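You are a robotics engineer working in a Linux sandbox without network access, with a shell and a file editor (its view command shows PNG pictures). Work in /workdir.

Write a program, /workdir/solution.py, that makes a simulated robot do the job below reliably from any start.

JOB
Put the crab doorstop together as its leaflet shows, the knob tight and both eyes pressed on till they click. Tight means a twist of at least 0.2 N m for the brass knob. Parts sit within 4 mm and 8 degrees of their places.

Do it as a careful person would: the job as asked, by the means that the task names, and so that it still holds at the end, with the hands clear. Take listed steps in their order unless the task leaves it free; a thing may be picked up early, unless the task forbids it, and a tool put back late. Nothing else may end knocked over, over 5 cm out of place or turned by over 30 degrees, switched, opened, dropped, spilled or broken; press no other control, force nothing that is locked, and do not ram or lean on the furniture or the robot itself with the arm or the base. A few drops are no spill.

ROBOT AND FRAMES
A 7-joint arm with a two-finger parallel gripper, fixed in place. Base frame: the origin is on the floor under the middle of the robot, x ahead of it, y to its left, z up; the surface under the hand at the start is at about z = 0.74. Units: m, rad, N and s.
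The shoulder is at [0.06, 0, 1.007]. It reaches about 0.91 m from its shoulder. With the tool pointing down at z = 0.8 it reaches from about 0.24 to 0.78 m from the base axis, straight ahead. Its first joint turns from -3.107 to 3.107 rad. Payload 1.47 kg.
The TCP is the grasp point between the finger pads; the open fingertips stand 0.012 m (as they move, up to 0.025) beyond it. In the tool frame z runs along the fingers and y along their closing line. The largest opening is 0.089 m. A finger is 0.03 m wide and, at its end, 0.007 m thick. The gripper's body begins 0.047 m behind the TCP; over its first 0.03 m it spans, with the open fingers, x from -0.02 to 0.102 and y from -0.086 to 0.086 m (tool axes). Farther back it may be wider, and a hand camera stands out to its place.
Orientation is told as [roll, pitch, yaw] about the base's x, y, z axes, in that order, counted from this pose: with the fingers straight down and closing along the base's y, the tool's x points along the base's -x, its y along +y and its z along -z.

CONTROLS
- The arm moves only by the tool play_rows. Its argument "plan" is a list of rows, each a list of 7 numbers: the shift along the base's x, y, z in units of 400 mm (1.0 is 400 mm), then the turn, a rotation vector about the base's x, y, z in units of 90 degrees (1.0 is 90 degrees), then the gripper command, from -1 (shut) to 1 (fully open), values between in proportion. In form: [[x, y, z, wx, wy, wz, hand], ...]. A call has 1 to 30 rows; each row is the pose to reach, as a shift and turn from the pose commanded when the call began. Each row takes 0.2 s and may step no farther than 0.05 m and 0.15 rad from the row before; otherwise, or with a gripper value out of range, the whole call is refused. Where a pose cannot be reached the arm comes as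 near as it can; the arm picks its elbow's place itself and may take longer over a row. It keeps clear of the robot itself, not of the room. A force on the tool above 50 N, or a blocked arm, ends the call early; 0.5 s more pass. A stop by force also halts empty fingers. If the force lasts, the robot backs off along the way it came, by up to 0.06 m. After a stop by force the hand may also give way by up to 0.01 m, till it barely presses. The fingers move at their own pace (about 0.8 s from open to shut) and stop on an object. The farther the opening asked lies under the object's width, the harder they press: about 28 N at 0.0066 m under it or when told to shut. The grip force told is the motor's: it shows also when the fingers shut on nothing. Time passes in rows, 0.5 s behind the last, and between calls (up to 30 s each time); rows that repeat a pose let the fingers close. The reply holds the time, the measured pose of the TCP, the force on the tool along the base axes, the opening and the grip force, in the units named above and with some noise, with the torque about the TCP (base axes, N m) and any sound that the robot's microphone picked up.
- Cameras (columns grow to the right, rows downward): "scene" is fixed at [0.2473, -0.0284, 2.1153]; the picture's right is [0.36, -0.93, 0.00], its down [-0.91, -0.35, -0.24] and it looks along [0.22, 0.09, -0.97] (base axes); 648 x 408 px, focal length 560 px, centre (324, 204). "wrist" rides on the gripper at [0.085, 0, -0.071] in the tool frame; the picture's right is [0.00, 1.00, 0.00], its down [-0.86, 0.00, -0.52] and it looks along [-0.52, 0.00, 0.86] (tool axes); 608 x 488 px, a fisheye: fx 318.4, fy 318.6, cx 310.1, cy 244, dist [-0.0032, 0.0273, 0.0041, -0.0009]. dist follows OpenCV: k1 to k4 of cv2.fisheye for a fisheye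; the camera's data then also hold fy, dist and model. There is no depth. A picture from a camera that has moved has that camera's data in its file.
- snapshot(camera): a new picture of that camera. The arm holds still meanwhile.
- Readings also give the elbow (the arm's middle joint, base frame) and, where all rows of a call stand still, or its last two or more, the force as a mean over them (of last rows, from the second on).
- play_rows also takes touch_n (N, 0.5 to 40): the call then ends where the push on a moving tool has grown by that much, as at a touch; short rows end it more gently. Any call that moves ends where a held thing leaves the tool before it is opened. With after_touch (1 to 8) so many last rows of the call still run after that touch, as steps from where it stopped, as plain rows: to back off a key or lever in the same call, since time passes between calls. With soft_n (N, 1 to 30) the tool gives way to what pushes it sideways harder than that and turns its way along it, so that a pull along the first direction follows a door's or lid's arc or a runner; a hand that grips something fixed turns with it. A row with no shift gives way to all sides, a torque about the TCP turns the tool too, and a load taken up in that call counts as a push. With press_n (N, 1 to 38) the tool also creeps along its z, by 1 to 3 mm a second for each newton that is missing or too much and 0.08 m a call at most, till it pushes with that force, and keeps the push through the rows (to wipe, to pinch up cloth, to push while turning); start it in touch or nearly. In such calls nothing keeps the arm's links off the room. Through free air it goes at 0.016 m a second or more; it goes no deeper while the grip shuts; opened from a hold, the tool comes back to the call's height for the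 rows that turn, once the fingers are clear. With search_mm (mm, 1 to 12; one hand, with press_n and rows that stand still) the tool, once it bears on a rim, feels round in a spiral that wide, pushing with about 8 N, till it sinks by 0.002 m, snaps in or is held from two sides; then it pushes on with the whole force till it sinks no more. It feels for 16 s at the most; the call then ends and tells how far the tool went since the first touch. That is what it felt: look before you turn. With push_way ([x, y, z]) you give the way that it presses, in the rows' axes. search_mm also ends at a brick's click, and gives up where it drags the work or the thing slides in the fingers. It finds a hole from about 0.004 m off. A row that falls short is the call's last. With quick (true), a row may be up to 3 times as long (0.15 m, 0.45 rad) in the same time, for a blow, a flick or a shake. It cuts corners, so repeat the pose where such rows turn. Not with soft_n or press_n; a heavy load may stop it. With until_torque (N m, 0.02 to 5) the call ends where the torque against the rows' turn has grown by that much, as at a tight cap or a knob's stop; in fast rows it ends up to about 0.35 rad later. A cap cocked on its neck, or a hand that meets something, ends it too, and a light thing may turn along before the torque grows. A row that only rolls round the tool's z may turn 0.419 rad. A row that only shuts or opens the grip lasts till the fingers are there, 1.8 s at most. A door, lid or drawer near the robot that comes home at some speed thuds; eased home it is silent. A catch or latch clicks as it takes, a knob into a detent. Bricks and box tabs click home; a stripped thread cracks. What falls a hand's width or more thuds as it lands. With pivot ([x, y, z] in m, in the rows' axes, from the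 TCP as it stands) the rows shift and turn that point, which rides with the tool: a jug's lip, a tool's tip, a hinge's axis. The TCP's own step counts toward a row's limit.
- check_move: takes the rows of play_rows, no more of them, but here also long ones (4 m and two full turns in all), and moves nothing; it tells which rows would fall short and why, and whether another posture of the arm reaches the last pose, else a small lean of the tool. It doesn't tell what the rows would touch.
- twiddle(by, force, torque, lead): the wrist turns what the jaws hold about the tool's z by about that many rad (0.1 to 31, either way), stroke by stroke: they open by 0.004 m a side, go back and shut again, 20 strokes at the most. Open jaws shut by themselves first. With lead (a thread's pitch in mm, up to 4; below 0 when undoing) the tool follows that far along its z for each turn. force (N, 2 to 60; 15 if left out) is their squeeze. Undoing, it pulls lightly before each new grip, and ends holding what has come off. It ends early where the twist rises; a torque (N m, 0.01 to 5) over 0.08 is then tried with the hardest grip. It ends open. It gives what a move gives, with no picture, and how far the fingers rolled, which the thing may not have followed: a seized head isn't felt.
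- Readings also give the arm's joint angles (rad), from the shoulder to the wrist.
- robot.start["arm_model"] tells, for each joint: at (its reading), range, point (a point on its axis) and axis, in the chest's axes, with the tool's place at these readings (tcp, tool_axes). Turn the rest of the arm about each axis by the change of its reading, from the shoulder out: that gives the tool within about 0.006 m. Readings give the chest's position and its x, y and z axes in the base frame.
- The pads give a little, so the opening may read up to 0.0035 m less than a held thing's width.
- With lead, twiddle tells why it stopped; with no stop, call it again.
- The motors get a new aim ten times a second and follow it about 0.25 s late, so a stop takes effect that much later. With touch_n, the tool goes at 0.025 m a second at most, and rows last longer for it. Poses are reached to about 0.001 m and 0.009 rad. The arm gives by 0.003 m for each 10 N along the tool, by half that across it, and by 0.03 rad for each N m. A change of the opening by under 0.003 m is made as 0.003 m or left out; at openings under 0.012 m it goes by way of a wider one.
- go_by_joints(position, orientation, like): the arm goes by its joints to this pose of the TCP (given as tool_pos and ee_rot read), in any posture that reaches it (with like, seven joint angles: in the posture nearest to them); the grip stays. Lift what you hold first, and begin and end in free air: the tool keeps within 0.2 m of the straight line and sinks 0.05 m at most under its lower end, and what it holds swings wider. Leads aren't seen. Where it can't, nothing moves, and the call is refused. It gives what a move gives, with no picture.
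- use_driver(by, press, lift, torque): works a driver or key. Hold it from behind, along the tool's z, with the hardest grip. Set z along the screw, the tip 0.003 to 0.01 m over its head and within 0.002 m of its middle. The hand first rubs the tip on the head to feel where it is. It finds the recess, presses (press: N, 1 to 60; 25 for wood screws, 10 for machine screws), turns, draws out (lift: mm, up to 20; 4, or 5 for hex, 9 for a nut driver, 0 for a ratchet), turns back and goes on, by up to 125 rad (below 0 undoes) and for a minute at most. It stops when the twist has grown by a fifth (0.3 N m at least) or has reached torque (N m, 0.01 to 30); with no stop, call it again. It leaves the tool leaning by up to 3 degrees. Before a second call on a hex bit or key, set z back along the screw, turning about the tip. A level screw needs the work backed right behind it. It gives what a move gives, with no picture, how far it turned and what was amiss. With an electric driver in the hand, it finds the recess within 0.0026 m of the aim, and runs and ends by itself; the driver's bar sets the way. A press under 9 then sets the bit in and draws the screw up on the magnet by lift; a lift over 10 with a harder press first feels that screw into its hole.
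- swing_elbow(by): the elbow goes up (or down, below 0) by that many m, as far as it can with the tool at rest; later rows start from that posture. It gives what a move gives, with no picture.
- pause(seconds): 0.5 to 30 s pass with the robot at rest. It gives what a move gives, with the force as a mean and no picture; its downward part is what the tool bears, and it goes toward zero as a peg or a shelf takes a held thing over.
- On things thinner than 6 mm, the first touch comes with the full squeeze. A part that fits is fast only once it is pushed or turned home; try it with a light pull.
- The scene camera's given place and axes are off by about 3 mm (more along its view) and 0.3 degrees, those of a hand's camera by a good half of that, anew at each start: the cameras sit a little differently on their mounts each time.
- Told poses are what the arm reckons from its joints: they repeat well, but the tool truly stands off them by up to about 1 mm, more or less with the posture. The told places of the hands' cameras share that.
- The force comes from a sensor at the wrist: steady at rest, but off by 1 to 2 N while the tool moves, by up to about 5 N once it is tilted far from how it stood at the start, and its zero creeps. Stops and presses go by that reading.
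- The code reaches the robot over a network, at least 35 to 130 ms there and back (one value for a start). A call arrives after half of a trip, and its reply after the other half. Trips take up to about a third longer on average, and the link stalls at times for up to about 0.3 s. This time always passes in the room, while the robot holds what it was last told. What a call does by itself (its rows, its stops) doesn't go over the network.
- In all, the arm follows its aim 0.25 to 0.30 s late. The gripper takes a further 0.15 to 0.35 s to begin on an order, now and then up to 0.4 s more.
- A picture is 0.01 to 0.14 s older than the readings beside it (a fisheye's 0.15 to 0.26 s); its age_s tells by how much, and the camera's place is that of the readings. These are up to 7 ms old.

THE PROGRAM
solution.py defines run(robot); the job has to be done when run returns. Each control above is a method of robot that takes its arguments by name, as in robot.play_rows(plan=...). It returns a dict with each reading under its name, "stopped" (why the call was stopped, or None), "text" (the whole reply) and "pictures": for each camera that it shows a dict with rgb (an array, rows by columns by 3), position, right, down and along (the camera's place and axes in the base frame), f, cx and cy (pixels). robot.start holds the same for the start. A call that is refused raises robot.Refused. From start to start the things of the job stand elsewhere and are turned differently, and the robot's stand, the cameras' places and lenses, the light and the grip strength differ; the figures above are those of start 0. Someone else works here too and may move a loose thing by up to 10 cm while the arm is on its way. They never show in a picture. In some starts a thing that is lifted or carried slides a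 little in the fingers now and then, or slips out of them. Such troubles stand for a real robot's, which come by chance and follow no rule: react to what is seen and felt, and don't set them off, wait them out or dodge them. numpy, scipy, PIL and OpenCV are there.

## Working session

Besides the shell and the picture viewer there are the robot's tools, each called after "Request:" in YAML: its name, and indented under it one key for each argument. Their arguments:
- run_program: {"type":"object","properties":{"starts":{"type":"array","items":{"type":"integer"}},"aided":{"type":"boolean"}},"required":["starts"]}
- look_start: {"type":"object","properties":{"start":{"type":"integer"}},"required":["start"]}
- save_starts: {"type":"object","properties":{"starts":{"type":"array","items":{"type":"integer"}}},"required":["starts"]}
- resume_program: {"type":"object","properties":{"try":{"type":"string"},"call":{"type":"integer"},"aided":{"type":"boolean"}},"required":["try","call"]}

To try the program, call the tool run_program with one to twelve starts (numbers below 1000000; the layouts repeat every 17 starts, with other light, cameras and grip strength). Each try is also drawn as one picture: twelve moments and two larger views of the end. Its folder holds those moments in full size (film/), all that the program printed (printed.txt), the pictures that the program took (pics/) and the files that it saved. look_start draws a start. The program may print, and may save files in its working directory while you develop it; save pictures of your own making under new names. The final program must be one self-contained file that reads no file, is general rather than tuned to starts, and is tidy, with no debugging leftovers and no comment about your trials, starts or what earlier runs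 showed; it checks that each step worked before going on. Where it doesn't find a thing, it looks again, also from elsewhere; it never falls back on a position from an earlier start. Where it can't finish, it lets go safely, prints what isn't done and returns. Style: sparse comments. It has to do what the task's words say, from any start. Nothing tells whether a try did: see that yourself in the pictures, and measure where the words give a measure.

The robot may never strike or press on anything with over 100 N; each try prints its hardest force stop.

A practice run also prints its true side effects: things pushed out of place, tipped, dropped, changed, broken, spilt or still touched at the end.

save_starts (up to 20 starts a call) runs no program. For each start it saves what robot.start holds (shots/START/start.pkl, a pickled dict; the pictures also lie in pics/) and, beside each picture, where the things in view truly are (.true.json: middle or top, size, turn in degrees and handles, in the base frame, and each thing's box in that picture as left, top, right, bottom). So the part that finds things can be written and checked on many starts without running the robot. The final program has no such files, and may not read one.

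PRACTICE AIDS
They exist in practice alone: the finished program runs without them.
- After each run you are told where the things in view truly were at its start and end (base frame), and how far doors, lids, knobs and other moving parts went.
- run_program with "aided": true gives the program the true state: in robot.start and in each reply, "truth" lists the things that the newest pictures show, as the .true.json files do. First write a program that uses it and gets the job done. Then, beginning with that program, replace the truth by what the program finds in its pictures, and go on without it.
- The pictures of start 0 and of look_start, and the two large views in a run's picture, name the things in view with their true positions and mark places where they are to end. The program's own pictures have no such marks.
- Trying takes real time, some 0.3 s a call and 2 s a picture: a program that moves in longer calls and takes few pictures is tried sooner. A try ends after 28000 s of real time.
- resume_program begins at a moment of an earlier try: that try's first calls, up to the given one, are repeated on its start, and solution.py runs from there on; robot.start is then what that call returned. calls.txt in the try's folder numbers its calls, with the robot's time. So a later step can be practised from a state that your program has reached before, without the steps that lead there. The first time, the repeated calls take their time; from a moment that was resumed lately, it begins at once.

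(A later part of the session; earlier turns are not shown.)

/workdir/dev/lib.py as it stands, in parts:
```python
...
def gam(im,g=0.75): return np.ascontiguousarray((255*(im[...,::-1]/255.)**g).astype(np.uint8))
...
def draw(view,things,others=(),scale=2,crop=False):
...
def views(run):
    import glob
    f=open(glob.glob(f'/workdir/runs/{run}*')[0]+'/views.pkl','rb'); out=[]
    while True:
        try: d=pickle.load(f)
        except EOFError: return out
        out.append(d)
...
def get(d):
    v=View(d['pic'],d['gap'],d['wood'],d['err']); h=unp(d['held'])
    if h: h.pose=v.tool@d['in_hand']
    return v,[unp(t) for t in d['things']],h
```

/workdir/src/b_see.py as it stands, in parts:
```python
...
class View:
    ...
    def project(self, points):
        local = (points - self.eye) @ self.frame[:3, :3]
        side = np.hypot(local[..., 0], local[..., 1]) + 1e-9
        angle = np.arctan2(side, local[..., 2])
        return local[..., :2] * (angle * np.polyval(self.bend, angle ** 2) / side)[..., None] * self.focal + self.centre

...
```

```bash
cd /workdir; sed -n 330,600p src/e_job.py; cat dev/dev.py dev/build.py dev/lib.py dev/s.sh dev/res.py
```

```text
            return self.belly.pose
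        best = math.inf, None
        for shift in sorted(itertools.product(range(-60, 61, 5), repeat=2), key=norm):
            frame = pose(*shift) @ self.belly.pose
            cost = any(shift) * 0.7 + norm(shift) / 40
            if cost < best[0]:
                cost += sum(2 * max(0, 5 - self.room(frame, t)) for t in fixed)
            if cost < best[0]:
                cost += sum(self.room(frame, t) < 5 for t in movable) + 50 * (not self.within_reach(frame))
                cost += 5 * max(0, 3 - clearance([t.at(pose(*shift) @ t.pose) for t in self.fitted()], fixed, 3))
                best = min(best, (cost, frame), key=lambda option: option[0])
        return best[1]

    def free_places(self, part, rest, obstacles):
        """Poses on bare table, the nearest and roomiest first."""
        gaps = self.ground.gaps(self.things(part) + obstacles)
        spots = Ground.SPOTS[::4, ::4].reshape(-1, 3)
        spots = spots[(spots[:, 0] > 380) & (abs(spots[:, 1]) < 400)]
        options = []
        for turn in range(-180, 180, 30):
            laid = part.at(pose(rz=heading(part.pose) + turn) @ rest)
            shifts = spots - laid.middle * (1, 1, 0)
            gap = self.ground.lookup(gaps, shifts[:, None] + laid.cloud).min(1)
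            costs = norm((spots - part.middle)[:, :2], axis=1) + abs(turn) / 3 - 4 * np.minimum(gap, 35)
            options += [(cost, shift, laid.pose) for cost, shift in zip(costs[gap > 12], shifts[gap > 12])]
        return (pose(*shift) @ frame for _, shift, frame in sorted(options, key=lambda option: option[0]))

    def plan_shift(self, part, belly, keep_clear=()):
        """A grip and a free place for a part: upright if it can be, else on its side, else anyhow."""
        upright = RESTS[part.kind][0]
        obstacles = [*keep_clear, self.belly.at(belly)] + [Thing(kind, belly @ seat) for kind, seat in LIMB_SEATS]
        goals = [(upright, self.seat_grips(part) or grips(part.kind))]
        if tilt(part.pose) > 30:
            goals += [(rest, first(2, turning_grips(part.kind, rest, upright))) for rest in RESTS[part.kind][1:3]]
        goals.append((inv(levelled(part.pose)) @ raised(part.pose, -part.bottom), None))
        for rest, onward in goals:
            ways = ([self.hold] if part is self.held else
                    (grip for grip in turning_grips(part.kind, part.pose, rest) if self.fits(part, part.pose, grip)))
            for grip in first(3, (grip for grip in ways if grip.handy(rest))):
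                places = (frame for frame in self.free_places(part, rest, obstacles) if in_reach(pose(4) @ frame @ grip.pose)
                          and (onward is None or any(in_reach(frame @ then.pose) for then in onward)))
                for frame in itertools.islice(places, 200):
                    roughly = nudged(frame, part.shape.middle, np.outer((1, -1), (7, 5, 0, 0, 0, 3)))
                    if (self.fits(part, frame, grip) and self.room(belly, part.at(frame)) >= 10 and (
                            onward is None or any(all(self.fits(part, at, then) for at in roughly) for then in onward))):
                        return part, grip, frame
        return None

    def plan_clearing(self, part, belly):
        """A plan to shift a loose part that keeps the hand from this one."""
        ways = [grip for rest in RESTS[part.kind] for grip in first(80, turning_grips(part.kind, part.pose, rest))]
        blocked = [(list(self.in_the_way(part, part.pose, grip)), grip) for grip in ways if in_reach(part.pose @ grip.pose)]
        tried = []
        for others, grip in sorted(blocked, key=lambda option: len(option[0])):
            if set(others) <= set(self.loose()):
                for other in set(others) - set(tried):
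                    tried.append(other)
                    plan = self.plan_shift(other, belly, hand(part.pose @ grip.pose, grip.opening))
                    if plan:
                        return plan
        return None

    def shift(self, part, grip, frame):
        if part is not self.held:
            self.pick(part, grip)
        self.set_down(frame)

    def relocate(self, part, belly):
        plan = self.plan_shift(part, belly) or (part is not self.held and self.plan_clearing(part, belly))
        if not plan:
            raise Trouble(f'there is no way to move the {NAMES[part.kind]}')
        self.shift(*plan)

    def slide_belly(self, frame):
        ways = [grip for grip in grips('belly') if all(self.fits(self.belly, at, grip) for at in (self.belly.pose, frame))]
        if not ways:
            raise Trouble('the hand cannot get at the belly')
        start = self.belly.pose
        self.pick(self.belly, ways[0])
        shift = (frame - self.belly.pose)[:2, 3]
        self.arm.move(pose(*shift * (1 + 3.5 / norm(shift))) @ self.arm.aim, 4)
        self.let_go()
        self.belly.pose = start
        self.put_crab(frame @ inv(start))
        self.track_crab(self.look())

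    def make_room(self):
        """Does one thing that clears the way for the limbs; tells whether any was needed."""
        if self.anchor() is not self.belly:
            return False
        frame = self.best_belly_place()
        for part in self.loose():
            if not racked(part) and self.room(frame, part) < 5:
                self.relocate(part, frame)
                return True
        if apart(frame, self.belly.pose)[0] > 1:
            self.slide_belly(frame)
            return True
        return False

    # ------------------------------------------------------------ assembling

    def goal(self, kind, seat, grip):
        """Where a part has to go; a round one turned so that the camera is behind it."""
        frame = self.belly.pose @ seat
        if kind == 'eye' and self.anchor() is not self.belly:
            frame = self.anchor().pose @ inv(SHELL_SEAT) @ seat
        if kind in ROUND:
            frame = frame @ pose(rz=-90 - heading(grip.pose @ FINGERS_DOWN))
        return frame

    def seat_grips(self, part, seats=None):
        """The grips with which the part can be put on one of its open seats."""
        seats = seats or [seat for kind, seat in self.open_steps() if kind == part.kind]
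        return [grip for grip in grips(part.kind) if not (part.kind == 'knob' and grip.awkward)
                and any(self.fits(part, self.goal(part.kind, seat, grip), grip) for seat in seats)]

    def take(self, kind):
        """Picks up a part and tells its seat, or first lays one out so that it can be picked up."""
        parts = [part for part in self.loose() if part.kind == kind]
        if not parts:
            raise Trouble(f'no {NAMES[kind]} is to be seen')
        plans = []
        for part in parts:
            ways = [grip for grip in grips(kind) if tilt(part.pose) < 30 and self.fits(part, part.pose, grip)]
            options = [(seat, grip) for k, seat in self.open_steps() if k == kind and ways
                       for grip in first(1, (grip for grip in self.seat_grips(part, [seat]) if grip in ways))]
            plans += [((racked(part), len(options), grip.awkward, norm(part.middle - (self.belly.pose @ seat)[:3, 3])),
                       part, seat, grip) for seat, grip in options]
            if not options and not racked(part) and (plan := self.plan_shift(part, self.belly.pose)):
                return self.shift(*plan)
        if not plans:
            return self.relocate(parts[0], self.belly.pose)
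        _, part, seat, grip = min(plans, key=lambda plan: plan[0])
        self.pick(part, grip)
        return seat

    def lower(self, seat, aside):
        """Lowers the held part onto its seat; tells whether it went down far enough."""
        def height():
            self.check_hold()
            return (self.arm.tool @ self.in_hand)[2, 3] - goal[2, 3]

        kind = self.held.kind
        view = self.look(raised(self.goal(kind, seat, self.hold), ENTRY[kind] + 16) @ inv(self.in_hand))
        self.track_held(view)
        if kind != 'shell':
            self.track_crab(view)
        elif np.median([view.shows(limb, view.load)[1] for limb in self.fitted()]) < 0.3:
            raise Trouble('the crab is not where it was')
        goal = self.goal(kind, seat, self.hold)
        if kind in ROUND:
            goal = goal @ pose(rz=heading(inv(goal) @ self.held.pose))
        tool = goal @ inv(self.in_hand) @ pose(*aside)
        self.arm.steer(raised(tool, ENTRY[kind] + 3))
        self.arm.sounds = ''
        self.arm.feel(raised(tool, -1.5), 5)
        if LANDING[kind] < height() < ENTRY[kind] - 0.5:
            self.arm.press(5)
        return height() < LANDING[kind]

    def tighten(self):
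        """Screws the knob down; tells whether it got tight on the carapace, and else undoes it."""
        rolled, tight = self.arm.twist(58, KNOB_TORQUE)
        if tight and rolled > 20:
            return True
        self.arm.twist(-rolled - 3, 1)
        self.arm.grip(0)
        return False

    def press_home(self):
        """Presses the eye ever harder; tells whether it clicked."""
        for force in (14, 22, 30, 38):
            if 'snap' not in self.arm.sounds:
                self.arm.press(force)
        self.arm.press(1)
        return 'snap' in self.arm.sounds.rpartition('pop')[2]

    def confirm(self, part, seat):
        found = recognise(self.look(), part, self.things(part), ON_SEAT)
        if found:
            error = inv(self.belly.pose @ seat) @ found.pose
            turn = 0 if part.kind in ROUND else abs(heading(error))
            if norm(error[:3, 3]) < 3.5 and max(tilt(error), turn) < 6:
                part.pose, part.seat = found.pose, seat
                return
        self.lose(part)
        raise Trouble(f'the {NAMES[part.kind]} is not seated')

    def mount(self, kind, seat):
        part = self.held
        fasten = {'knob': self.tighten, 'eye': self.press_home}.get(kind, lambda: True)
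        for aside in ((0, 0), (0.9, 0), (-0.9, 0), (0, 0)):
            if self.lower(seat, aside) and fasten():
                break
            self.lift(16)
        else:
            raise Trouble(f'the {NAMES[kind]} does not go on')
        self.let_go()
        if kind in ROUND:
            part.pose = self.goal(kind, seat, self.hold)
        self.confirm(part, seat)

    def advance(self):
        """Fits the next part, after whatever has to be moved for it."""
        kind = self.open_steps()[0][0]
        for _ in range(12):
            seat = None if self.make_room() else self.take(kind)
            if seat is not None:
                return self.mount(kind, seat)
        raise Trouble(f'no way was found to get at the {NAMES[kind]}')

    def withdraw(self):
        """Gets the hand up and away; a part that has got away is struck off."""
        self.arm.rest(0.5)
        if self.held and (self.arm.gap < 3 or self.held is self.belly):
            self.held.pose = self.arm.tool @ self.in_hand
            self.lose(self.held)
            self.held = None
            self.arm.grip(self.hold.opening)
        if self.arm.aim[2, 3] < 150:
            self.arm.lift(150 - self.arm.aim[2, 3], 8)
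        if not self.held:
            self.arm.grip(FULL_OPENING)

    def recover(self):
        self.withdraw()
        if not self.belly:
            return self.begin()
        self.survey()
        if self.held:
            self.relocate(self.held, self.belly.pose)

    def assemble(self):
        self.arm.unfold()
        troubles, fresh = [], False
        while len(troubles) < 8:
            try:
                if not fresh:
                    self.recover()
                if not self.open_steps():
                    return
                self.advance()
                troubles, fresh = [], bool(self.open_steps())
            except (Trouble, self.arm.robot.Refused) as trouble:
                troubles.append(trouble)
                fresh = False
        raise troubles[-1]

    def leave(self):
        """Lays down what is held and clears the work."""
        self.withdraw()
        if self.held:
            self.relocate(self.held, self.belly.pose)
        self.travel(HOME)


def run(robot):
    job = Job(robot)
    try:
        job.assemble()
        print('The crab doorstop is together.')
    except (Trouble, robot.Refused) as trouble:
        print(f'Stopped: {trouble}. Not fitted:', ', '.join(NAMES[kind] for kind, _ in job.open_steps()))
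        with contextlib.suppress(Trouble, robot.Refused):
            job.leave()
# dev logging: trace.txt, views.pkl
import pickle, time, traceback, os
np.set_printoptions(precision=2, suppress=True, linewidth=220)
_T = open('trace.txt', 'w') if not globals().get('OFFLINE') else None
_S = {'n': 0, 'job': None, 'depth': 0, 'clock': 0, 'calls': 0}
def say(*a):
    if _T: print(f"[{_S['calls']:3d} {_S['clock']:5.0f}]" + ' ' * _S['depth'], *a, file=_T, flush=True)
    else: print(*a)
def six(T): return np.r_[T[:3, 3], Rotation.from_matrix(T[:3, :3]).as_rotvec() / DEG]
def short(a):
    if isinstance(a, Thing): return f'{a.kind}{six(a.pose).round(1).tolist()}'.replace(' ', '')
    if isinstance(a, np.ndarray) and a.shape == (4, 4): return str(six(a).round(1).tolist()).replace(' ', '')
    if isinstance(a, Grip): return f'grip(w{a.width},awk{a.awkward:.0f},{short(a.pose)})'
    if isinstance(a, (str, int, bool)): return str(a)
    if isinstance(a, float): return f'{a:.2f}'
    return ''
def traced(cls, name):
    f = getattr(cls, name)
    def g(self, *a, **k):
        say(name, *map(short, a)); _S['depth'] += 1
        try:
            r = f(self, *a, **k)
            if r is not None and short(r): say('->', short(r))
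            return r
        except Trouble as e:
            if not hasattr(e, 'said'): e.said = 1; say('TROUBLE', e)
            raise
        finally: _S['depth'] -= 1
    setattr(cls, name, g)
for _n in TRACED if 'TRACED' in globals() else 'begin survey mount pick shift lower confirm tighten press_home recover set_down slide_belly look_round lose'.split():
    if hasattr(Job, _n): traced(Job, _n)
_look, _locate, _find_parts, _cal, _seek = Job.look, locate, Job.find_parts, calibrate, seek
def seek(views, kind, near, others):
    r = _seek(views, kind, near, others); say('seek', kind, near, 'v', getattr(views[0], 'n', ''), short(r) or 'NONE', r and np.array([tilt(r.pose), *[v.shows(r, others)[0] for v in views]])); return r
def _pack(t): return (t.kind, t.pose.copy(), t.seat) if t else None
def look(self, tool=None):
    v = _look(self, tool); v.n = _S['n']; _S['n'] += 1
    if _T:
        with open('views.pkl', 'ab') as f:
            pickle.dump(dict(pic=_S['pic'], gap=self.arm.gap, wood=self.wood, err=self.mount_error, things=[_pack(t) for t in self.things()],
                             held=_pack(self.held), in_hand=self.in_hand, truth=_S.get('truth'), call=_S['calls'], joints=self.arm.reading['joint angles']), f)
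    return v
Job.look = look
def locate(view, thing, others, spread, about=None, **k):
    r = _locate(view, thing, others, spread, about, **k)
    import sys
    who = sys._getframe(1).f_code.co_name
    if who == 'recognise': who = sys._getframe(2).f_code.co_name
    if who not in ('spot', 'still_there', 'calibrate', '<listcomp>'):
        ab = pose(*thing.pose[:3, 3], rz=heading(thing.pose)) if about is None else about
        say(f"v{getattr(view, 'n', '')} {who} {short(r)} d", six(inv(ab) @ r.pose @ inv(thing.pose) @ ab), 'shows', np.array(view.shows(r, others)), len(view.edges(r, others)))
    return r
def calibrate(views, belly):
    e, b = _cal(views, belly); say('mount error', six(e), 'belly', six(b)); return e, b
def find_parts(self, views):
    _find_parts(self, views); say('found', ' '.join(short(t) for t in self.things() if t.seat is None))
Job.find_parts = find_parts
class _Robot:
    def __init__(s, r): s._r = r; s.start = r.start; s.Refused = r.Refused
    def __getattr__(s, n):
        f = getattr(s._r, n)
        def g(**k):
            r = f(**k); _S['calls'] += 1; _S['clock'] = r.get('clock', _S['clock'])
            if n == 'snapshot': _S['pic'] = r['pictures'][k['camera']]; _S['truth'] = r.get('truth')
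            extra = [l for l in r['text'].split('\n') if not l.startswith(('clock', 'tool_pos', 'ee_rot', 'ft_', 'finger_gap', 'grasp_force', 'joint', 'elbow', 'chest', 'mean force', 'taken', 'stops so far'))]
            opts = {a: b for a, b in k.items() if a not in ('plan', 'seconds', 'camera')}
            if n == 'pause' and not extra: return r
            if extra or opts:
                say(n, opts, 'z %.1f' % (r['tool_pos'][2] * 1e3 - TABLE), 'F', np.array(r['ft_force']), 'Tz', r['ft_torque'][2], 'gap', r['finger_gap'], ' | '.join(extra).replace('the force on the tool changed by as much as was asked', 'touch').split('; the commanded pose')[0][:420])
            j = r.get('joint angles') or r.get('joint_angles')
            if j is not None and abs(j[6]) > 3.05: say('J7', j)
            return r
        return g
_run = run
def run(robot):
    t = time.process_time()
    try: _run(_Robot(robot))
    except Exception:
        say(traceback.format_exc()); print(traceback.format_exc()[-600:])
    say('cpu', round(time.process_time() - t))
import sys
s=''.join(open('/workdir/src/'+f).read() for f in ('a_geo.py','b_see.py','c_arm.py','d_grip.py','e_job.py'))
for extra in sys.argv[1:]: s+='\n\n'+open(f'/workdir/dev/{extra}.py').read()
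open('/workdir/solution.py','w').write(s); compile(s,'solution.py','exec'); print(len(s.split('\n')),'lines')
import pickle,sys,time
exec(''.join(open('/workdir/src/'+f).read() for f in ('a_geo.py','b_see.py','c_arm.py','d_grip.py','e_job.py')),globals())
from mont import mont
np.set_printoptions(precision=2,suppress=True,linewidth=200)
def gam(im,g=0.75): return np.ascontiguousarray((255*(im[...,::-1]/255.)**g).astype(np.uint8))
def oldviews(run,tags,gap=89,err=np.eye(4)):
    L=pickle.load(open(f'/workdir/runs/{run}/log.pkl','rb'))
    wood=np.median(log_colour(L[0][2]['pictures']['wrist']['rgb'])[60:290,150:460,:2].reshape(-1,2),0)
    return [View(r['pictures']['wrist'],gap,wood,err) for t,c,r in L if t in tags],[r.get('truth') for t,c,r in L if t in tags]
def draw(view,things,others=(),scale=2,crop=False):
    im=cv2.resize(gam(view.rgb),None,fx=scale,fy=scale,interpolation=cv2.INTER_CUBIC); A=[]
    for t in things:
        e=view.edges(t,[o for o in list(others)+list(things) if o is not t])
        if not len(e): continue
        e=moved(t.pose,e); off=view.measure(e,2)[3]; uv=view.project(np.array([[.8,.2],[.5,.5],[.2,.8]])@e); A.append(uv.reshape(-1,2))
        for qs,o in zip((uv+.5)*scale-.5,off):
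            for q in qs: cv2.circle(im,tuple(int(x) for x in q.round()),1 if scale>2 else 0,(0,255,0) if abs(o)<1.1 else (255,0,255),-1)
    if crop and A:
        A=np.vstack(A); a=np.maximum(A.min(0)-12,0)*scale; b=(A.max(0)+12)*scale; im=im[int(a[1]):int(b[1]),int(a[0]):int(b[0])]
    return im
PAL=np.uint8([(60,110,160),(170,230,230),(255,255,255),(0,140,0),(0,220,255),(255,60,0),(0,120,255),(0,0,220),(160,160,0),(0,0,0)])
TN={'walking leg':'leg','swimming paddle':'paddle','pincer':'pincer','carapace':'shell','brass knob':'knob','crab eye':'eye','crab belly':'belly'}
OFFLINE=True
exec(open('/workdir/dev/dev.py').read(),globals())
def views(run):
    import glob
    f=open(glob.glob(f'/workdir/runs/{run}*')[0]+'/views.pkl','rb'); out=[]
    while True:
        try: d=pickle.load(f)
        except EOFError: return out
        out.append(d)
def unp(t):
    if t is None: return None
    x=Thing(t[0],t[1]); x.seat=t[2]; return x
def get(d):
    v=View(d['pic'],d['gap'],d['wood'],d['err']); h=unp(d['held'])
    if h: h.pose=v.tool@d['in_hand']
    return v,[unp(t) for t in d['things']],h
#!/bin/bash
# summary of a run's traces
for d in /workdir/runs/$1*; do echo "== $(basename $d)"; grep -E "TROUBLE|Traceback|Error|shift|slide_belly|seek|J7|heard: [^s]|cpu|out of reach|go_by_joints.*z 259|-> False" $d/trace.txt | cut -c1-${2:-170} | head -${3:-30}; tail -2 $d/printed.txt | cut -c1-200; done
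def restore(robot, run_, k=-1):
    import glob
    f = open(glob.glob(f'/workdir/runs/{run_}*')[0] + '/views.pkl', 'rb'); V = []
    try:
        while True: V.append(pickle.load(f))
    except EOFError: pass
    d = V[k]
    if 'finger_gap' not in robot.start: robot.start = robot.pause(seconds=0.5)
    j = Job(robot); j.wood, j.mount_error = d['wood'], d['err']; j.arm.opening = j.arm.gap
    for kind, T, seat in d['things']:
        t = Thing(kind, T)
        if kind == 'belly': j.belly = t; j.belly_home = T
        elif kind == 'leaflet': j.leaflet = t
        elif kind == 'board': j.boards.append(t)
        else:
            j.parts.append(t)
            for kk, s in STEPS:
                if kk == kind and norm((j.belly.pose @ s - T)[:3, 3]) < 4: t.seat = s
    j.overview = [(v, (v.labels == 0) | (cv2.dilate(v.silhouette([Thing(a, b) for a, b, c in V[6]['things'] if a != 'leaflet']), np.ones((9, 9))) > 0))
                  for v in [View(x['pic'], x['gap'], j.wood, j.mount_error) for x in V[:3]]]
    return j
def tr(r, name):
    return [(t['centre'], t['yaw'], t['tilt']) for t in r.get('truth', []) if t['name'] == name]
```

```bash
cd /workdir; grep -n "" runs/014_start7/trace.txt | sed -n '/pick eye/,$p' | cut -c1-230 | head -120
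```

```text
174:[311   669] pick eye[654.5,-228.2,0.0,0.0,-0.0,-0.2] grip(w15.5,awk0,[0.0,-0.0,26.4,-180.0,0.0,0.0])
175:[314   677]  v51 pick eye[655.4,-228.2,0.0,0.0,-0.0,-0.3] d [ 0.97 -0.05  0.01  0.   -0.   -0.04] shows [0.93 0.93] 28
176:[318   682]  play_rows {'touch_n': 6} z 26.9 F [-0.2  0.   0.1] Tz 0.02 gap 0.0244 
177:[320   685]  play_rows {'touch_n': 5} z 39.2 F [-0.1  0.1 -0.2] Tz 0.02 gap 0.0156 
178:[320   685] mount eye [17.0,-42.0,42.8,0.0,0.0,0.0]
179:[320   685]  lower [17.0,-42.0,42.8,0.0,0.0,0.0] 
180:[323   690]   v52 track_held eye[676.8,21.8,68.0,-0.0,-0.1,-0.0] d [ 0.26 -0.09 -0.56 -0.01  0.03 -0.  ] shows [0.65 0.69] 26
181:[323   690]   v52 track_held eye[679.8,21.8,70.3,-0.0,-0.8,-0.0] d [ 3.06 -0.11 -2.85  0.03  0.71  0.  ] shows [0.96 0.73] 26
182:[323   690]   v52 track_crab shell[719.8,38.9,30.0,-0.0,-0.0,-90.0] d [ 0.05  0.3   0.04  0.   -0.   -0.07] shows [0.86 0.91] 176
183:[325   692]   play_rows {'touch_n': 5} z 78.0 F [-0.2  0.2  0.2] Tz 0.02 gap 0.0156 stopped in row 4: touch
184:[326   694]  play_rows {'touch_n': 5} z 93.4 F [-0.1  0.3 -0.3] Tz 0.01 gap 0.0156 
185:[326   694]  lower [17.0,-42.0,42.8,0.0,0.0,0.0] 
186:[329   697]   v53 track_held eye[677.0,21.9,66.6,-0.1,0.2,0.5] d [-0.    0.01 -0.04  0.01 -0.    0.  ] shows [0.92 0.7 ] 26
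187:[329   697]   v53 track_crab shell[719.7,38.8,30.0,0.0,-0.0,-90.1] d [ 0.1  -0.03 -0.04  0.   -0.   -0.05] shows [0.82 0.93] 176
188:[332   701]   play_rows {'touch_n': 5} z 77.3 F [-0.2  0.1  0. ] Tz 0.02 gap 0.0156 stopped in row 4: touch
189:[333   702]  play_rows {'touch_n': 5} z 94.1 F [-0.2  0.1 -0.2] Tz 0.02 gap 0.0156 
190:[333   702]  lower [17.0,-42.0,42.8,0.0,0.0,0.0] 
191:[336   705]   v54 track_held eye[677.9,22.4,67.8,0.0,-0.2,-0.0] d [ 0.92 -0.   -0.84 -0.02  0.11  0.  ] shows [0.92 0.72] 26
192:[336   705]   v54 track_crab shell[719.7,39.0,29.9,-0.0,-0.0,-90.1] d [-0.14 -0.03 -0.08 -0.   -0.    0.03] shows [0.82 0.91] 177
193:[340   710]   play_rows {'touch_n': 5} z 77.1 F [-0.2  0.2  0. ] Tz 0.02 gap 0.0156 stopped in row 3: touch
194:[341   711]  play_rows {'touch_n': 5} z 92.9 F [-0.1  0.1 -0.1] Tz 0.02 gap 0.0156 
195:[341   711]  lower [17.0,-42.0,42.8,0.0,0.0,0.0] 
196:[344   714]   v55 track_held eye[678.1,21.3,67.7,0.0,-0.1,-0.0] d [ 0.52  0.02 -0.72 -0.01  0.09  0.  ] shows [0.81 0.69] 26
197:[344   714]   v55 track_crab shell[719.7,39.0,30.1,-0.0,-0.0,-90.1] d [-0.01  0.05  0.08  0.   -0.   -0.02] shows [0.85 0.95] 178
198:[348   719]   play_rows {'touch_n': 5} z 76.7 F [-0.9  0.3  1. ] Tz 0.03 gap 0.0156 stopped in row 3: touch
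199:[349   720]  play_rows {'touch_n': 5} z 93.1 F [-0.2  0.4 -0.1] Tz 0.02 gap 0.0156 
200:[349   720]  TROUBLE the eye does not go on
201:[349   720] recover
202:[351   725]  play_rows {'touch_n': 8} z 149.7 F [-0.1  0.3 -0.2] Tz 0.02 gap 0.0156 
203:[351   725]  survey
204:[360   736]   v57 track_crab shell[719.3,39.2,29.7,-0.0,0.0,-90.2] d [-0.16 -0.41 -0.34 -0.   -0.   -0.16] shows [0.8  0.98] 163
205:[360   736]   found belly[719.6,39.2,-0.8,0.1,-0.0,-90.4] leaflet[857.3,52.6,0.0,0.0,0.0,1.0] board[579.0,-211.0,0.0,0.0,0.0,154.3] board[525.7,180.5,0.0,0.0,0.0,144.0] eye[816.4,-277.1,0.0,0.0,0.0,0.1]
206:[360   736]  shift eye[678.1,21.3,67.7,0.0,-0.1,-0.0] grip(w15.5,awk0,[0.0,-0.0,26.4,-180.0,0.0,0.0]) [620.0,40.0,0.0,0.0,0.0,-30.0]
207:[360   736]   set_down [620.0,40.0,0.0,0.0,0.0,-30.0]
208:[363   742]    v59 track_held eye[619.5,40.9,25.5,-0.0,-0.0,-29.8] d [ 0.01  0.01 -0.47 -0.01  0.07  0.  ] shows [0.85 0.97] 26
209:[367   747]    play_rows {'touch_n': 3} z 26.1 F [-0.3  0.2  0.3] Tz 0.02 gap 0.0152 stopped in row 6: touch
210:[369   750] pick eye[620.0,40.0,0.0,0.0,0.0,-30.0] grip(w15.5,awk0,[0.0,-0.0,26.4,-180.0,0.0,0.0])
211:[372   757]  v60 pick eye[616.4,41.8,0.2,-0.0,-0.0,-30.0] d [-4.05 -0.21  0.18 -0.01 -0.01  0.03] shows [0.82 0.93] 28
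212:[376   763]  play_rows {'touch_n': 6} z 27.0 F [-0.2  0.1  0.1] Tz 0.02 gap 0.0244 
213:[378   766]  play_rows {'touch_n': 5} z 39.2 F [-0.2  0.1  0. ] Tz 0.01 gap 0.0156 
214:[378   766] mount eye [-17.0,-42.0,42.8,0.0,0.0,0.0]
215:[378   766]  lower [-17.0,-42.0,42.8,0.0,0.0,0.0] 
216:[381   770]   v61 track_held eye[676.3,56.1,67.7,0.2,0.0,-0.5] d [-0.79 -0.01 -0.37  0.02  0.01  0.01] shows [0.45 0.64] 22
217:[381   770]   v61 track_held eye[680.2,56.3,71.0,0.5,0.8,-0.5] d [ 3.35 -0.21 -3.7   0.31 -0.71  0.01] shows [0.57 0.63] 23
218:[381   770]   v61 track_held eye[681.3,56.5,72.4,0.6,2.7,-0.5] d [ 4.98 -0.4  -5.06  0.4  -2.61  0.02] shows [0.64 0.65] 22
219:[381   770]   v61 track_crab shell[719.7,39.1,30.1,0.0,-0.0,-90.0] d [ 0.02  0.4   0.1   0.   -0.    0.22] shows [0.84 0.95] 178
220:[385   774]   play_rows {'touch_n': 5} z 77.4 F [-0.4  0.5  0.7] Tz 0.02 gap 0.0152 stopped in row 4: touch
221:[386   776]  play_rows {'touch_n': 5} z 93.0 F [-0.2  0.1  0.1] Tz 0.01 gap 0.0152 
222:[386   776]  lower [-17.0,-42.0,42.8,0.0,0.0,0.0] 
223:[389   779]   v62 track_held eye[676.4,56.0,66.7,0.3,0.4,0.3] d [ 0.11 -0.15 -0.36  0.11  0.02  0.03] shows [0.8  0.65] 20
224:[389   779]   v62 track_crab shell[719.7,38.9,29.9,0.0,-0.0,-90.0] d [ 0.23 -0.06 -0.06  0.   -0.   -0.01] shows [0.82 0.94] 176
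225:[393   784]   play_rows {'touch_n': 5} z 76.9 F [-0.5 -0.3  0.7] Tz 0.02 gap 0.0152 stopped in row 4: touch
226:[394   785]  play_rows {'touch_n': 5} z 93.2 F [-0.3  0.2 -0.2] Tz 0.01 gap 0.0152 
227:[394   785]  lower [-17.0,-42.0,42.8,0.0,0.0,0.0] 
228:[397   788]   v63 track_held eye[675.8,56.8,67.1,0.6,0.2,0.4] d [-0.01  0.   -0.26  0.11  0.02  0.03] shows [0.85 0.67] 20
229:[397   788]   v63 track_crab shell[719.4,38.9,29.9,0.0,0.0,-90.0] d [-0.04 -0.26 -0.11 -0.    0.    0.06] shows [0.85 0.94] 181
230:[401   793]   play_rows {'touch_n': 5} z 76.7 F [-0.1  0.2  0.3] Tz 0.02 gap 0.0152 stopped in row 4: touch
231:[402   794]  play_rows {'touch_n': 5} z 92.7 F [-0.2  0.1  0.1] Tz 0.01 gap 0.0152 
232:[402   794]  lower [-17.0,-42.0,42.8,0.0,0.0,0.0] 
233:[405   798]   v64 track_held eye[675.7,56.5,66.5,0.2,0.5,0.2] d [ 0.07  0.03 -0.25  0.08  0.02  0.02] shows [0.71 0.7 ] 21
234:[405   798]   v64 track_held eye[675.8,56.5,66.6,0.4,0.1,0.3] d [ 0.11  0.04 -0.28  0.23  0.47  0.01] shows [0.71 0.69] 21
235:[405   798]   v64 track_held eye[675.0,56.5,65.3,0.5,-1.8,0.3] d [-1.15  0.12  1.09  0.41  2.33  0.03] shows [0.83 0.71] 24
236:[405   798]   v64 track_crab shell[719.7,38.8,29.9,0.0,-0.0,-90.0] d [ 0.17  0.24 -0.07  0.   -0.   -0.04] shows [0.83 0.96] 175
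237:[409   803]   play_rows {'touch_n': 5} z 76.7 F [-0.9  0.2  1.1] Tz 0.03 gap 0.0152 stopped in row 4: touch
238:[410   805]  play_rows {'touch_n': 5} z 93.0 F [-0.2  0.2  0. ] Tz 0.03 gap 0.0152 
239:[410   805]  TROUBLE the eye does not go on
240:[410   805] recover
241:[412   809]  play_rows {'touch_n': 8} z 149.8 F [-0.2  0.1 -0.1] Tz 0.02 gap 0.0152 
242:[412   809]  survey
243:[413   811]   play_rows {} z 230.2 F [-0.7  0.2 -0.1] Tz -0.02 gap 0.0 heard: thud | stopped in row 7: the held thing left the tool
244:[413   811]   TROUBLE the arm stopped: stopped in row 7: the held thing left the tool; the commanded pose is now the measured one
245:[413   811] recover
246:[414   812]  lose eye[563.4,-200.5,213.0,1.0,-30.8,0.7]
247:[416   816]  survey
248:[425   825]   v66 track_crab shell[720.0,39.4,29.6,-0.0,0.0,-90.3] d [-0.68  0.36 -0.42 -0.   -0.   -0.26] shows [0.84 0.98] 161
249:[425   825]   look_round  135
250:[427   829]    go_by_joints {'position': [0.45, 0.0, 1.0], 'orientation': [0.0, 0.0, 3.141592653589793], 'like': [0, -0.3, 0, 1.9, 0, 1.3, 0]} z 259.5 F [-0.3  0.2 -0.1] Tz 0.02 gap 0.0884 
251:[436   844]   seek eye [521.53 -55.36  15.  ] v 68 eye[525.8,-66.4,5.9,26.5,-104.9,-116.6] [84.  1.  1.  1.]
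252:[436   844]   found belly[720.3,39.5,-0.9,0.1,-0.0,-90.4] leaflet[857.6,53.0,0.0,0.0,0.0,1.0] board[579.0,-211.0,0.0,0.0,0.0,154.3] board[525.7,180.5,0.0,0.0,0.0,144.0] eye[816.4,-277.1,0.0,0.0,0.0,0.1] eye[525.8,-66.4,5.9,26.
253:[436   844] shift eye[525.8,-66.4,5.9,26.5,-104.9,-116.6] grip(w15.5,awk26,[0.0,20.6,28.9,110.4,110.4,-29.6]) [524.0,-40.0,0.0,0.0,0.0,178.3]
254:[436   844]  pick eye[525.8,-66.4,5.9,26.5,-104.9,-116.6] grip(w15.5,awk26,[0.0,20.6,28.9,110.4,110.4,-29.6])
255:[440   858]   v71 pick eye[526.0,-66.6,6.0,26.7,-104.8,-116.4] d [-0.07  0.25  0.1   0.01  0.    0.29] shows [0.97 0.94] 30
256:[444   863]   play_rows {'touch_n': 6} z 29.0 F [-0.4  0.2  0. ] Tz 0.02 gap 0.0236 
257:[446   866]   play_rows {'touch_n': 5} z 40.5 F [-0.4  0.3 -0.3] Tz 0.01 gap 0.0152 
258:[446   866]  set_down [524.0,-40.0,0.0,0.0,0.0,178.3]
259:[449   872]   v72 track_held eye[522.8,-43.4,25.3,-1.4,1.7,178.3] d [ 2.69  0.1  -2.41  0.71  0.87 -0.55] shows [1.   0.99] 14
260:[453   878]   play_rows {'touch_n': 3} z 29.4 F [-0.6  0.1  0.8] Tz 0.02 gap 0.0152 stopped in row 9: touch
261:[455   880] pick eye[524.0,-40.0,0.0,0.0,0.0,178.3] grip(w15.5,awk0,[0.0,-0.0,26.4,-173.9,46.6,0.0])
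262:[459   895]  v73 pick eye[524.2,-35.9,0.2,0.0,-0.0,178.4] d [-0.09 -4.07  0.21 -0.01 -0.01  0.09] shows [0.93 0.95] 29
263:[463   900]  play_rows {'touch_n': 6} z 26.8 F [-0.3  0.3  0.2] Tz 0.03 gap 0.024 
264:[465   903]  play_rows {'touch_n': 5} z 38.9 F [-0.1  0.4  0.2] Tz 0.03 gap 0.0152 
265:[465   903] mount eye [17.0,-42.0,42.8,0.0,0.0,0.0]
266:[465   903]  lower [17.0,-42.0,42.8,0.0,0.0,0.0] 
267:[469   911]   v74 track_held eye[677.5,21.0,67.0,0.1,0.0,29.5] d [ 0.55  0.6  -0.26 -0.01  0.01 -0.  ] shows [0.65 0.69] 20
268:[469   911]   v74 track_held eye[681.4,21.0,72.0,0.2,2.4,29.5] d [ 5.1   0.41 -5.27 -0.56 -2.24 -0.02] shows [0.85 0.69] 20
269:[469   911]   v74 track_crab shell[719.6,38.8,30.0,-0.0,-0.0,-90.1] d [ 0.6  -0.42 -0.05 -0.   -0.    0.17] shows [0.89 0.91] 176
270:[473   916]   play_rows {'touch_n': 5} z 77.3 F [-0.2  0.5  0.1] Tz 0.03 gap 0.0152 stopped in row 4: touch
271:[474   917]  play_rows {'touch_n': 5} z 92.7 F [-0.3  0.3  0.2] Tz 0.02 gap 0.0152 
272:[474   917]  lower [17.0,-42.0,42.8,0.0,0.0,0.0] 
273:[477   920]   v75 track_held eye[676.0,20.6,66.2,0.0,0.2,30.0] d [-0.09 -0.04  0.03 -0.11 -0.02 -0.02] shows [0.85 0.7 ] 20
274:[477   920]   v75 track_crab shell[719.8,39.0,30.0,-0.0,-0.0,-90.2] d [-0.12  0.16 -0.01  0.   -0.   -0.08] shows [0.84 0.93] 180
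275:[481   925]   play_rows {'touch_n': 5} z 77.0 F [-0.1  0.4  0.7] Tz 0.03 gap 0.0152 stopped in row 4: touch
276:[482   927]  play_rows {'touch_n': 5} z 92.5 F [-0.3  0.4  0. ] Tz 0.01 gap 0.0152 
277:[482   927]  lower [17.0,-42.0,42.8,0.0,0.0,0.0] 
278:[485   930]   v76 track_held eye[675.9,21.9,66.8,0.5,0.7,30.0] d [-0.07 -0.08 -0.22 -0.1   0.01 -0.02] shows [0.85 0.69] 20
279:[485   930]   v76 track_crab shell[719.8,39.0,30.1,-0.0,-0.0,-90.1] d [-0.07 -0.    0.07 -0.   -0.    0.09] shows [0.84 0.94] 178
280:[489   934]   play_rows {'touch_n': 5} z 76.3 F [-1.   0.8  1. ] Tz 0.03 gap 0.0152 stopped in row 4: touch
281:[490   936]  play_rows {'touch_n': 5} z 92.6 F [-0.2  0.4  0. ] Tz 0.03 gap 0.0152 
282:[490   936]  lower [17.0,-42.0,42.8,0.0,0.0,0.0] 
283:[493   939]   v77 track_held eye[676.3,21.8,67.4,0.1,0.3,30.0] d [-0.2  -0.02 -0.16 -0.04  0.01 -0.01] shows [0.95 0.68] 19
284:[493   939]   v77 track_crab shell[719.8,39.1,30.0,-0.0,-0.0,-90.1] d [-0.03  0.01 -0.03 -0.   -0.   -0.01] shows [0.84 0.91] 178
285:[497   944]   play_rows {'touch_n': 5} z 76.1 F [-1.2  0.1  1.8] Tz 0.02 gap 0.0152 stopped in row 4: touch
286:[498   945]  play_rows {'touch_n': 5} z 91.7 F [-0.3  0.4  0. ] Tz 0.02 gap 0.0152 
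287:[498   945]  TROUBLE the eye does not go on
288:[498   945] recover
289:[500   950]  play_rows {'touch_n': 8} z 150.6 F [-0.3  0.4  0.3] Tz 0.04 gap 0.0152 
290:[500   950]  survey
291:[509   959]   v79 track_crab shell[719.7,39.2,29.7,-0.0,0.0,-90.2] d [-0.1  -0.12 -0.34 -0.    0.   -0.11] shows [0.82 0.96] 163
292:[509   959]   found belly[719.9,39.2,-0.8,0.1,-0.0,-90.3] leaflet[857.3,51.8,0.0,0.0,0.0,1.0] board[579.0,-211.0,0.0,0.0,0.0,154.3] board[525.7,180.5,0.0,0.0,0.0,144.0] eye[816.4,-277.1,0.0,0.0,0.0,0.1]
293:[509   959]  shift eye[676.3,21.8,67.4,0.1,0.3,30.0] grip(w15.5,awk0,[0.0,-0.0,26.4,-173.9,46.6,0.0]) [620.0,40.0,0.0,0.0,0.0,-0.0]
```

```bash
cd /workdir/dev; cat > t15.py <<'E'
exec(open("lib.py").read())
import glob
ims=[]
for run in ['014_start0','014_start1','014_start3','014_start4','014_start6','014_start7']:
    V=views(run)
    n=0
    for k,d in enumerate(V):
        if d['held'] and d['held'][0]=='eye':
            v,th,h=get(d)
            if v.tool[2,3]<60 or v.tool[2,3]>120: continue
            n+=1
            if n>2 or (run[-1]=='7' and False): continue
            c=v.project(h.middle)
            a=draw(v,[h],scale=4); x,y=(c*4).astype(int)
            ims.append(a[y-170:y+170,x-130:x+130].copy())
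            tr=[t for t in d['truth'] if 'eye' in t['name']]
            print(run,k,'model',h.middle,[ (np.array(t['centre'])*1000-(0,0,740)).round(0) for t in tr])
rows=[np.hstack(ims[i:i+6]) for i in (0,6)]
cv2.imwrite('/workdir/v/a.png',np.vstack(rows))
E
python t15.py
```

```text
014_start0 60 model [657.61  24.15  79.3 ] [array([ 771., -275.,   12.]), array([658.,  24.,  79.])]
014_start0 63 model [657.45  57.86  79.21] [array([658.,  57.,  80.]), array([658.,  24.,  56.])]
014_start1 47 model [653.04  10.2   79.5 ] [array([ 806., -251.,   12.]), array([653.,  10.,  79.])]
014_start1 48 model [653.43  10.77  79.03] [array([ 806., -251.,   12.]), array([653.,  11.,  78.])]
014_start3 51 model [666.21  27.39  79.14] [array([666.,  27.,  79.]), array([ 811., -274.,   12.])]
014_start3 54 model [665.8   61.62  78.83] [array([666.,  28.,  56.]), array([666.,  62.,  79.])]
014_start4 54 model [648.98   8.81  78.83] [array([ 798., -262.,   12.]), array([650.,   9.,  79.])]
014_start4 57 model [648.25  42.98  78.97] [array([649.,  43.,  79.]), array([649.,   9.,  56.])]
014_start6 43 model [678.56  24.64  79.67] [array([679.,  24.,  80.]), array([ 710., -290.,   12.])]
014_start6 46 model [677.98  57.78  78.84] [array([678.,  23.,  56.]), array([677.,  57.,  79.])]
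014_start7 52 model [676.56  21.72  79.87] [array([ 817., -278.,   12.]), array([677.,  22.,  80.])]
014_start7 53 model [677.02  21.91  79.  ] [array([ 817., -278.,   12.]), array([674.,  22.,  76.])]
```

View /workdir/v/a.png

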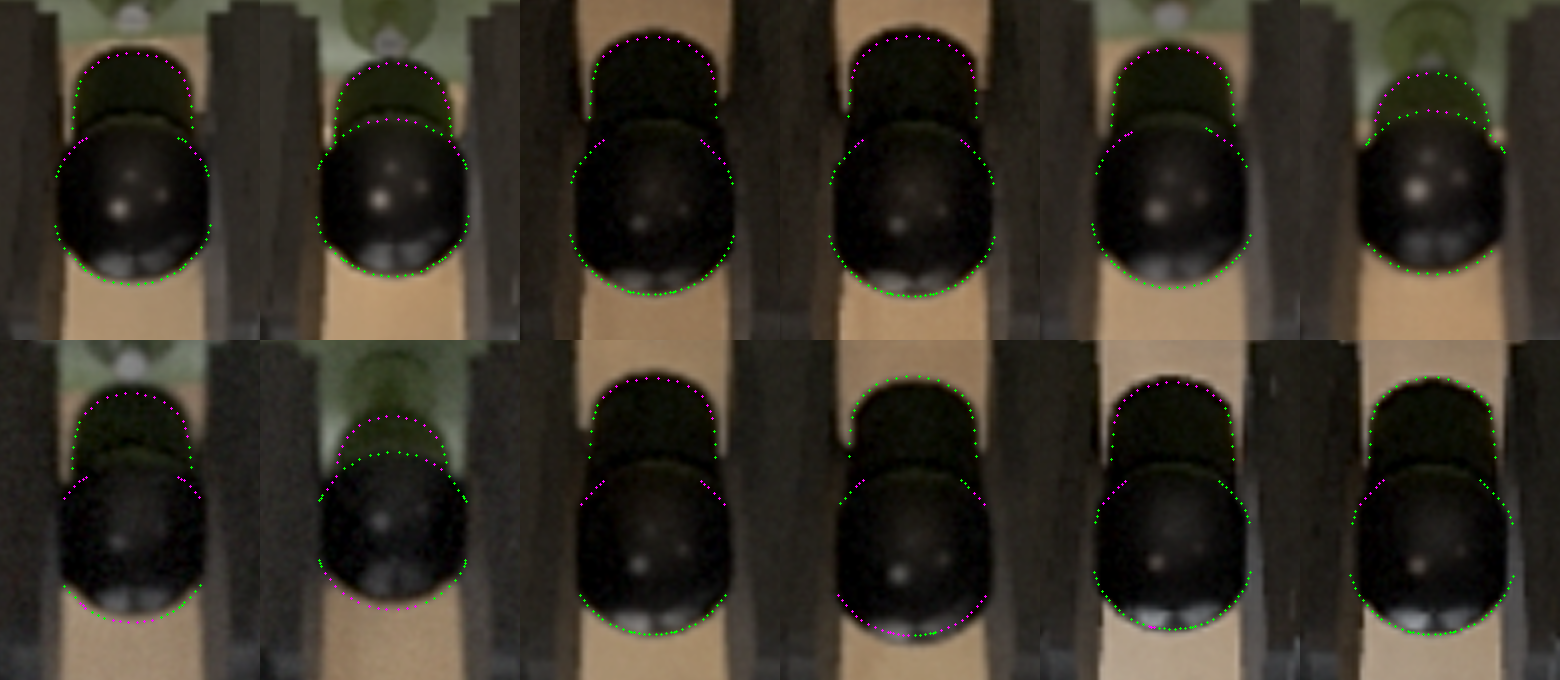

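```bash
cd /workdir/dev; cat > t15.py <<'E'
exec(open("lib.py").read())
V=views('014_start7')
print([t for t in V[52]['truth'] if 'eye' in t['name'] or 'knob' in t['name']])
ims=[]
for k in (51,60,68,69,70,71,72,73):
    v,th,h=get(V[k])
    tr=[np.array(t['centre'])*1000-(0,0,740) for t in V[k]['truth'] if 'eye' in t['name']]
    p=min(tr,key=lambda p:norm(p-v.eye))
    x,y=v.project(p).astype(int); r=int(22*318/norm(p-v.eye))
    ims.append(cv2.resize(gam(v.rgb,0.5)[y-r:y+r,x-r:x+r],(380,380),interpolation=cv2.INTER_CUBIC))
cv2.imwrite('/workdir/v/a.png',np.vstack([np.hstack(ims[:4]),np.hstack(ims[4:])]))
E
python t15.py
```

```text
[{'name': 'brass knob', 'centre': [0.72, 0.04, 0.806], 'size': [0.032, 0.032, 0.023], 'yaw': -67.0, 'tilt': 0, 'foot_top_z': [0.795, 0.818]}, {'name': 'crab eye', 'centre': [0.817, -0.278, 0.752], 'size': [0.016, 0.016, 0.025], 'yaw': -119.0, 'tilt': 0, 'foot_top_z': [0.74, 0.765]}, {'name': 'crab eye', 'centre': [0.677, 0.022, 0.82], 'size': [0.016, 0.016, 0.025], 'yaw': -97.0, 'tilt': 0, 'foot_top_z': [0.807, 0.832]}]
```

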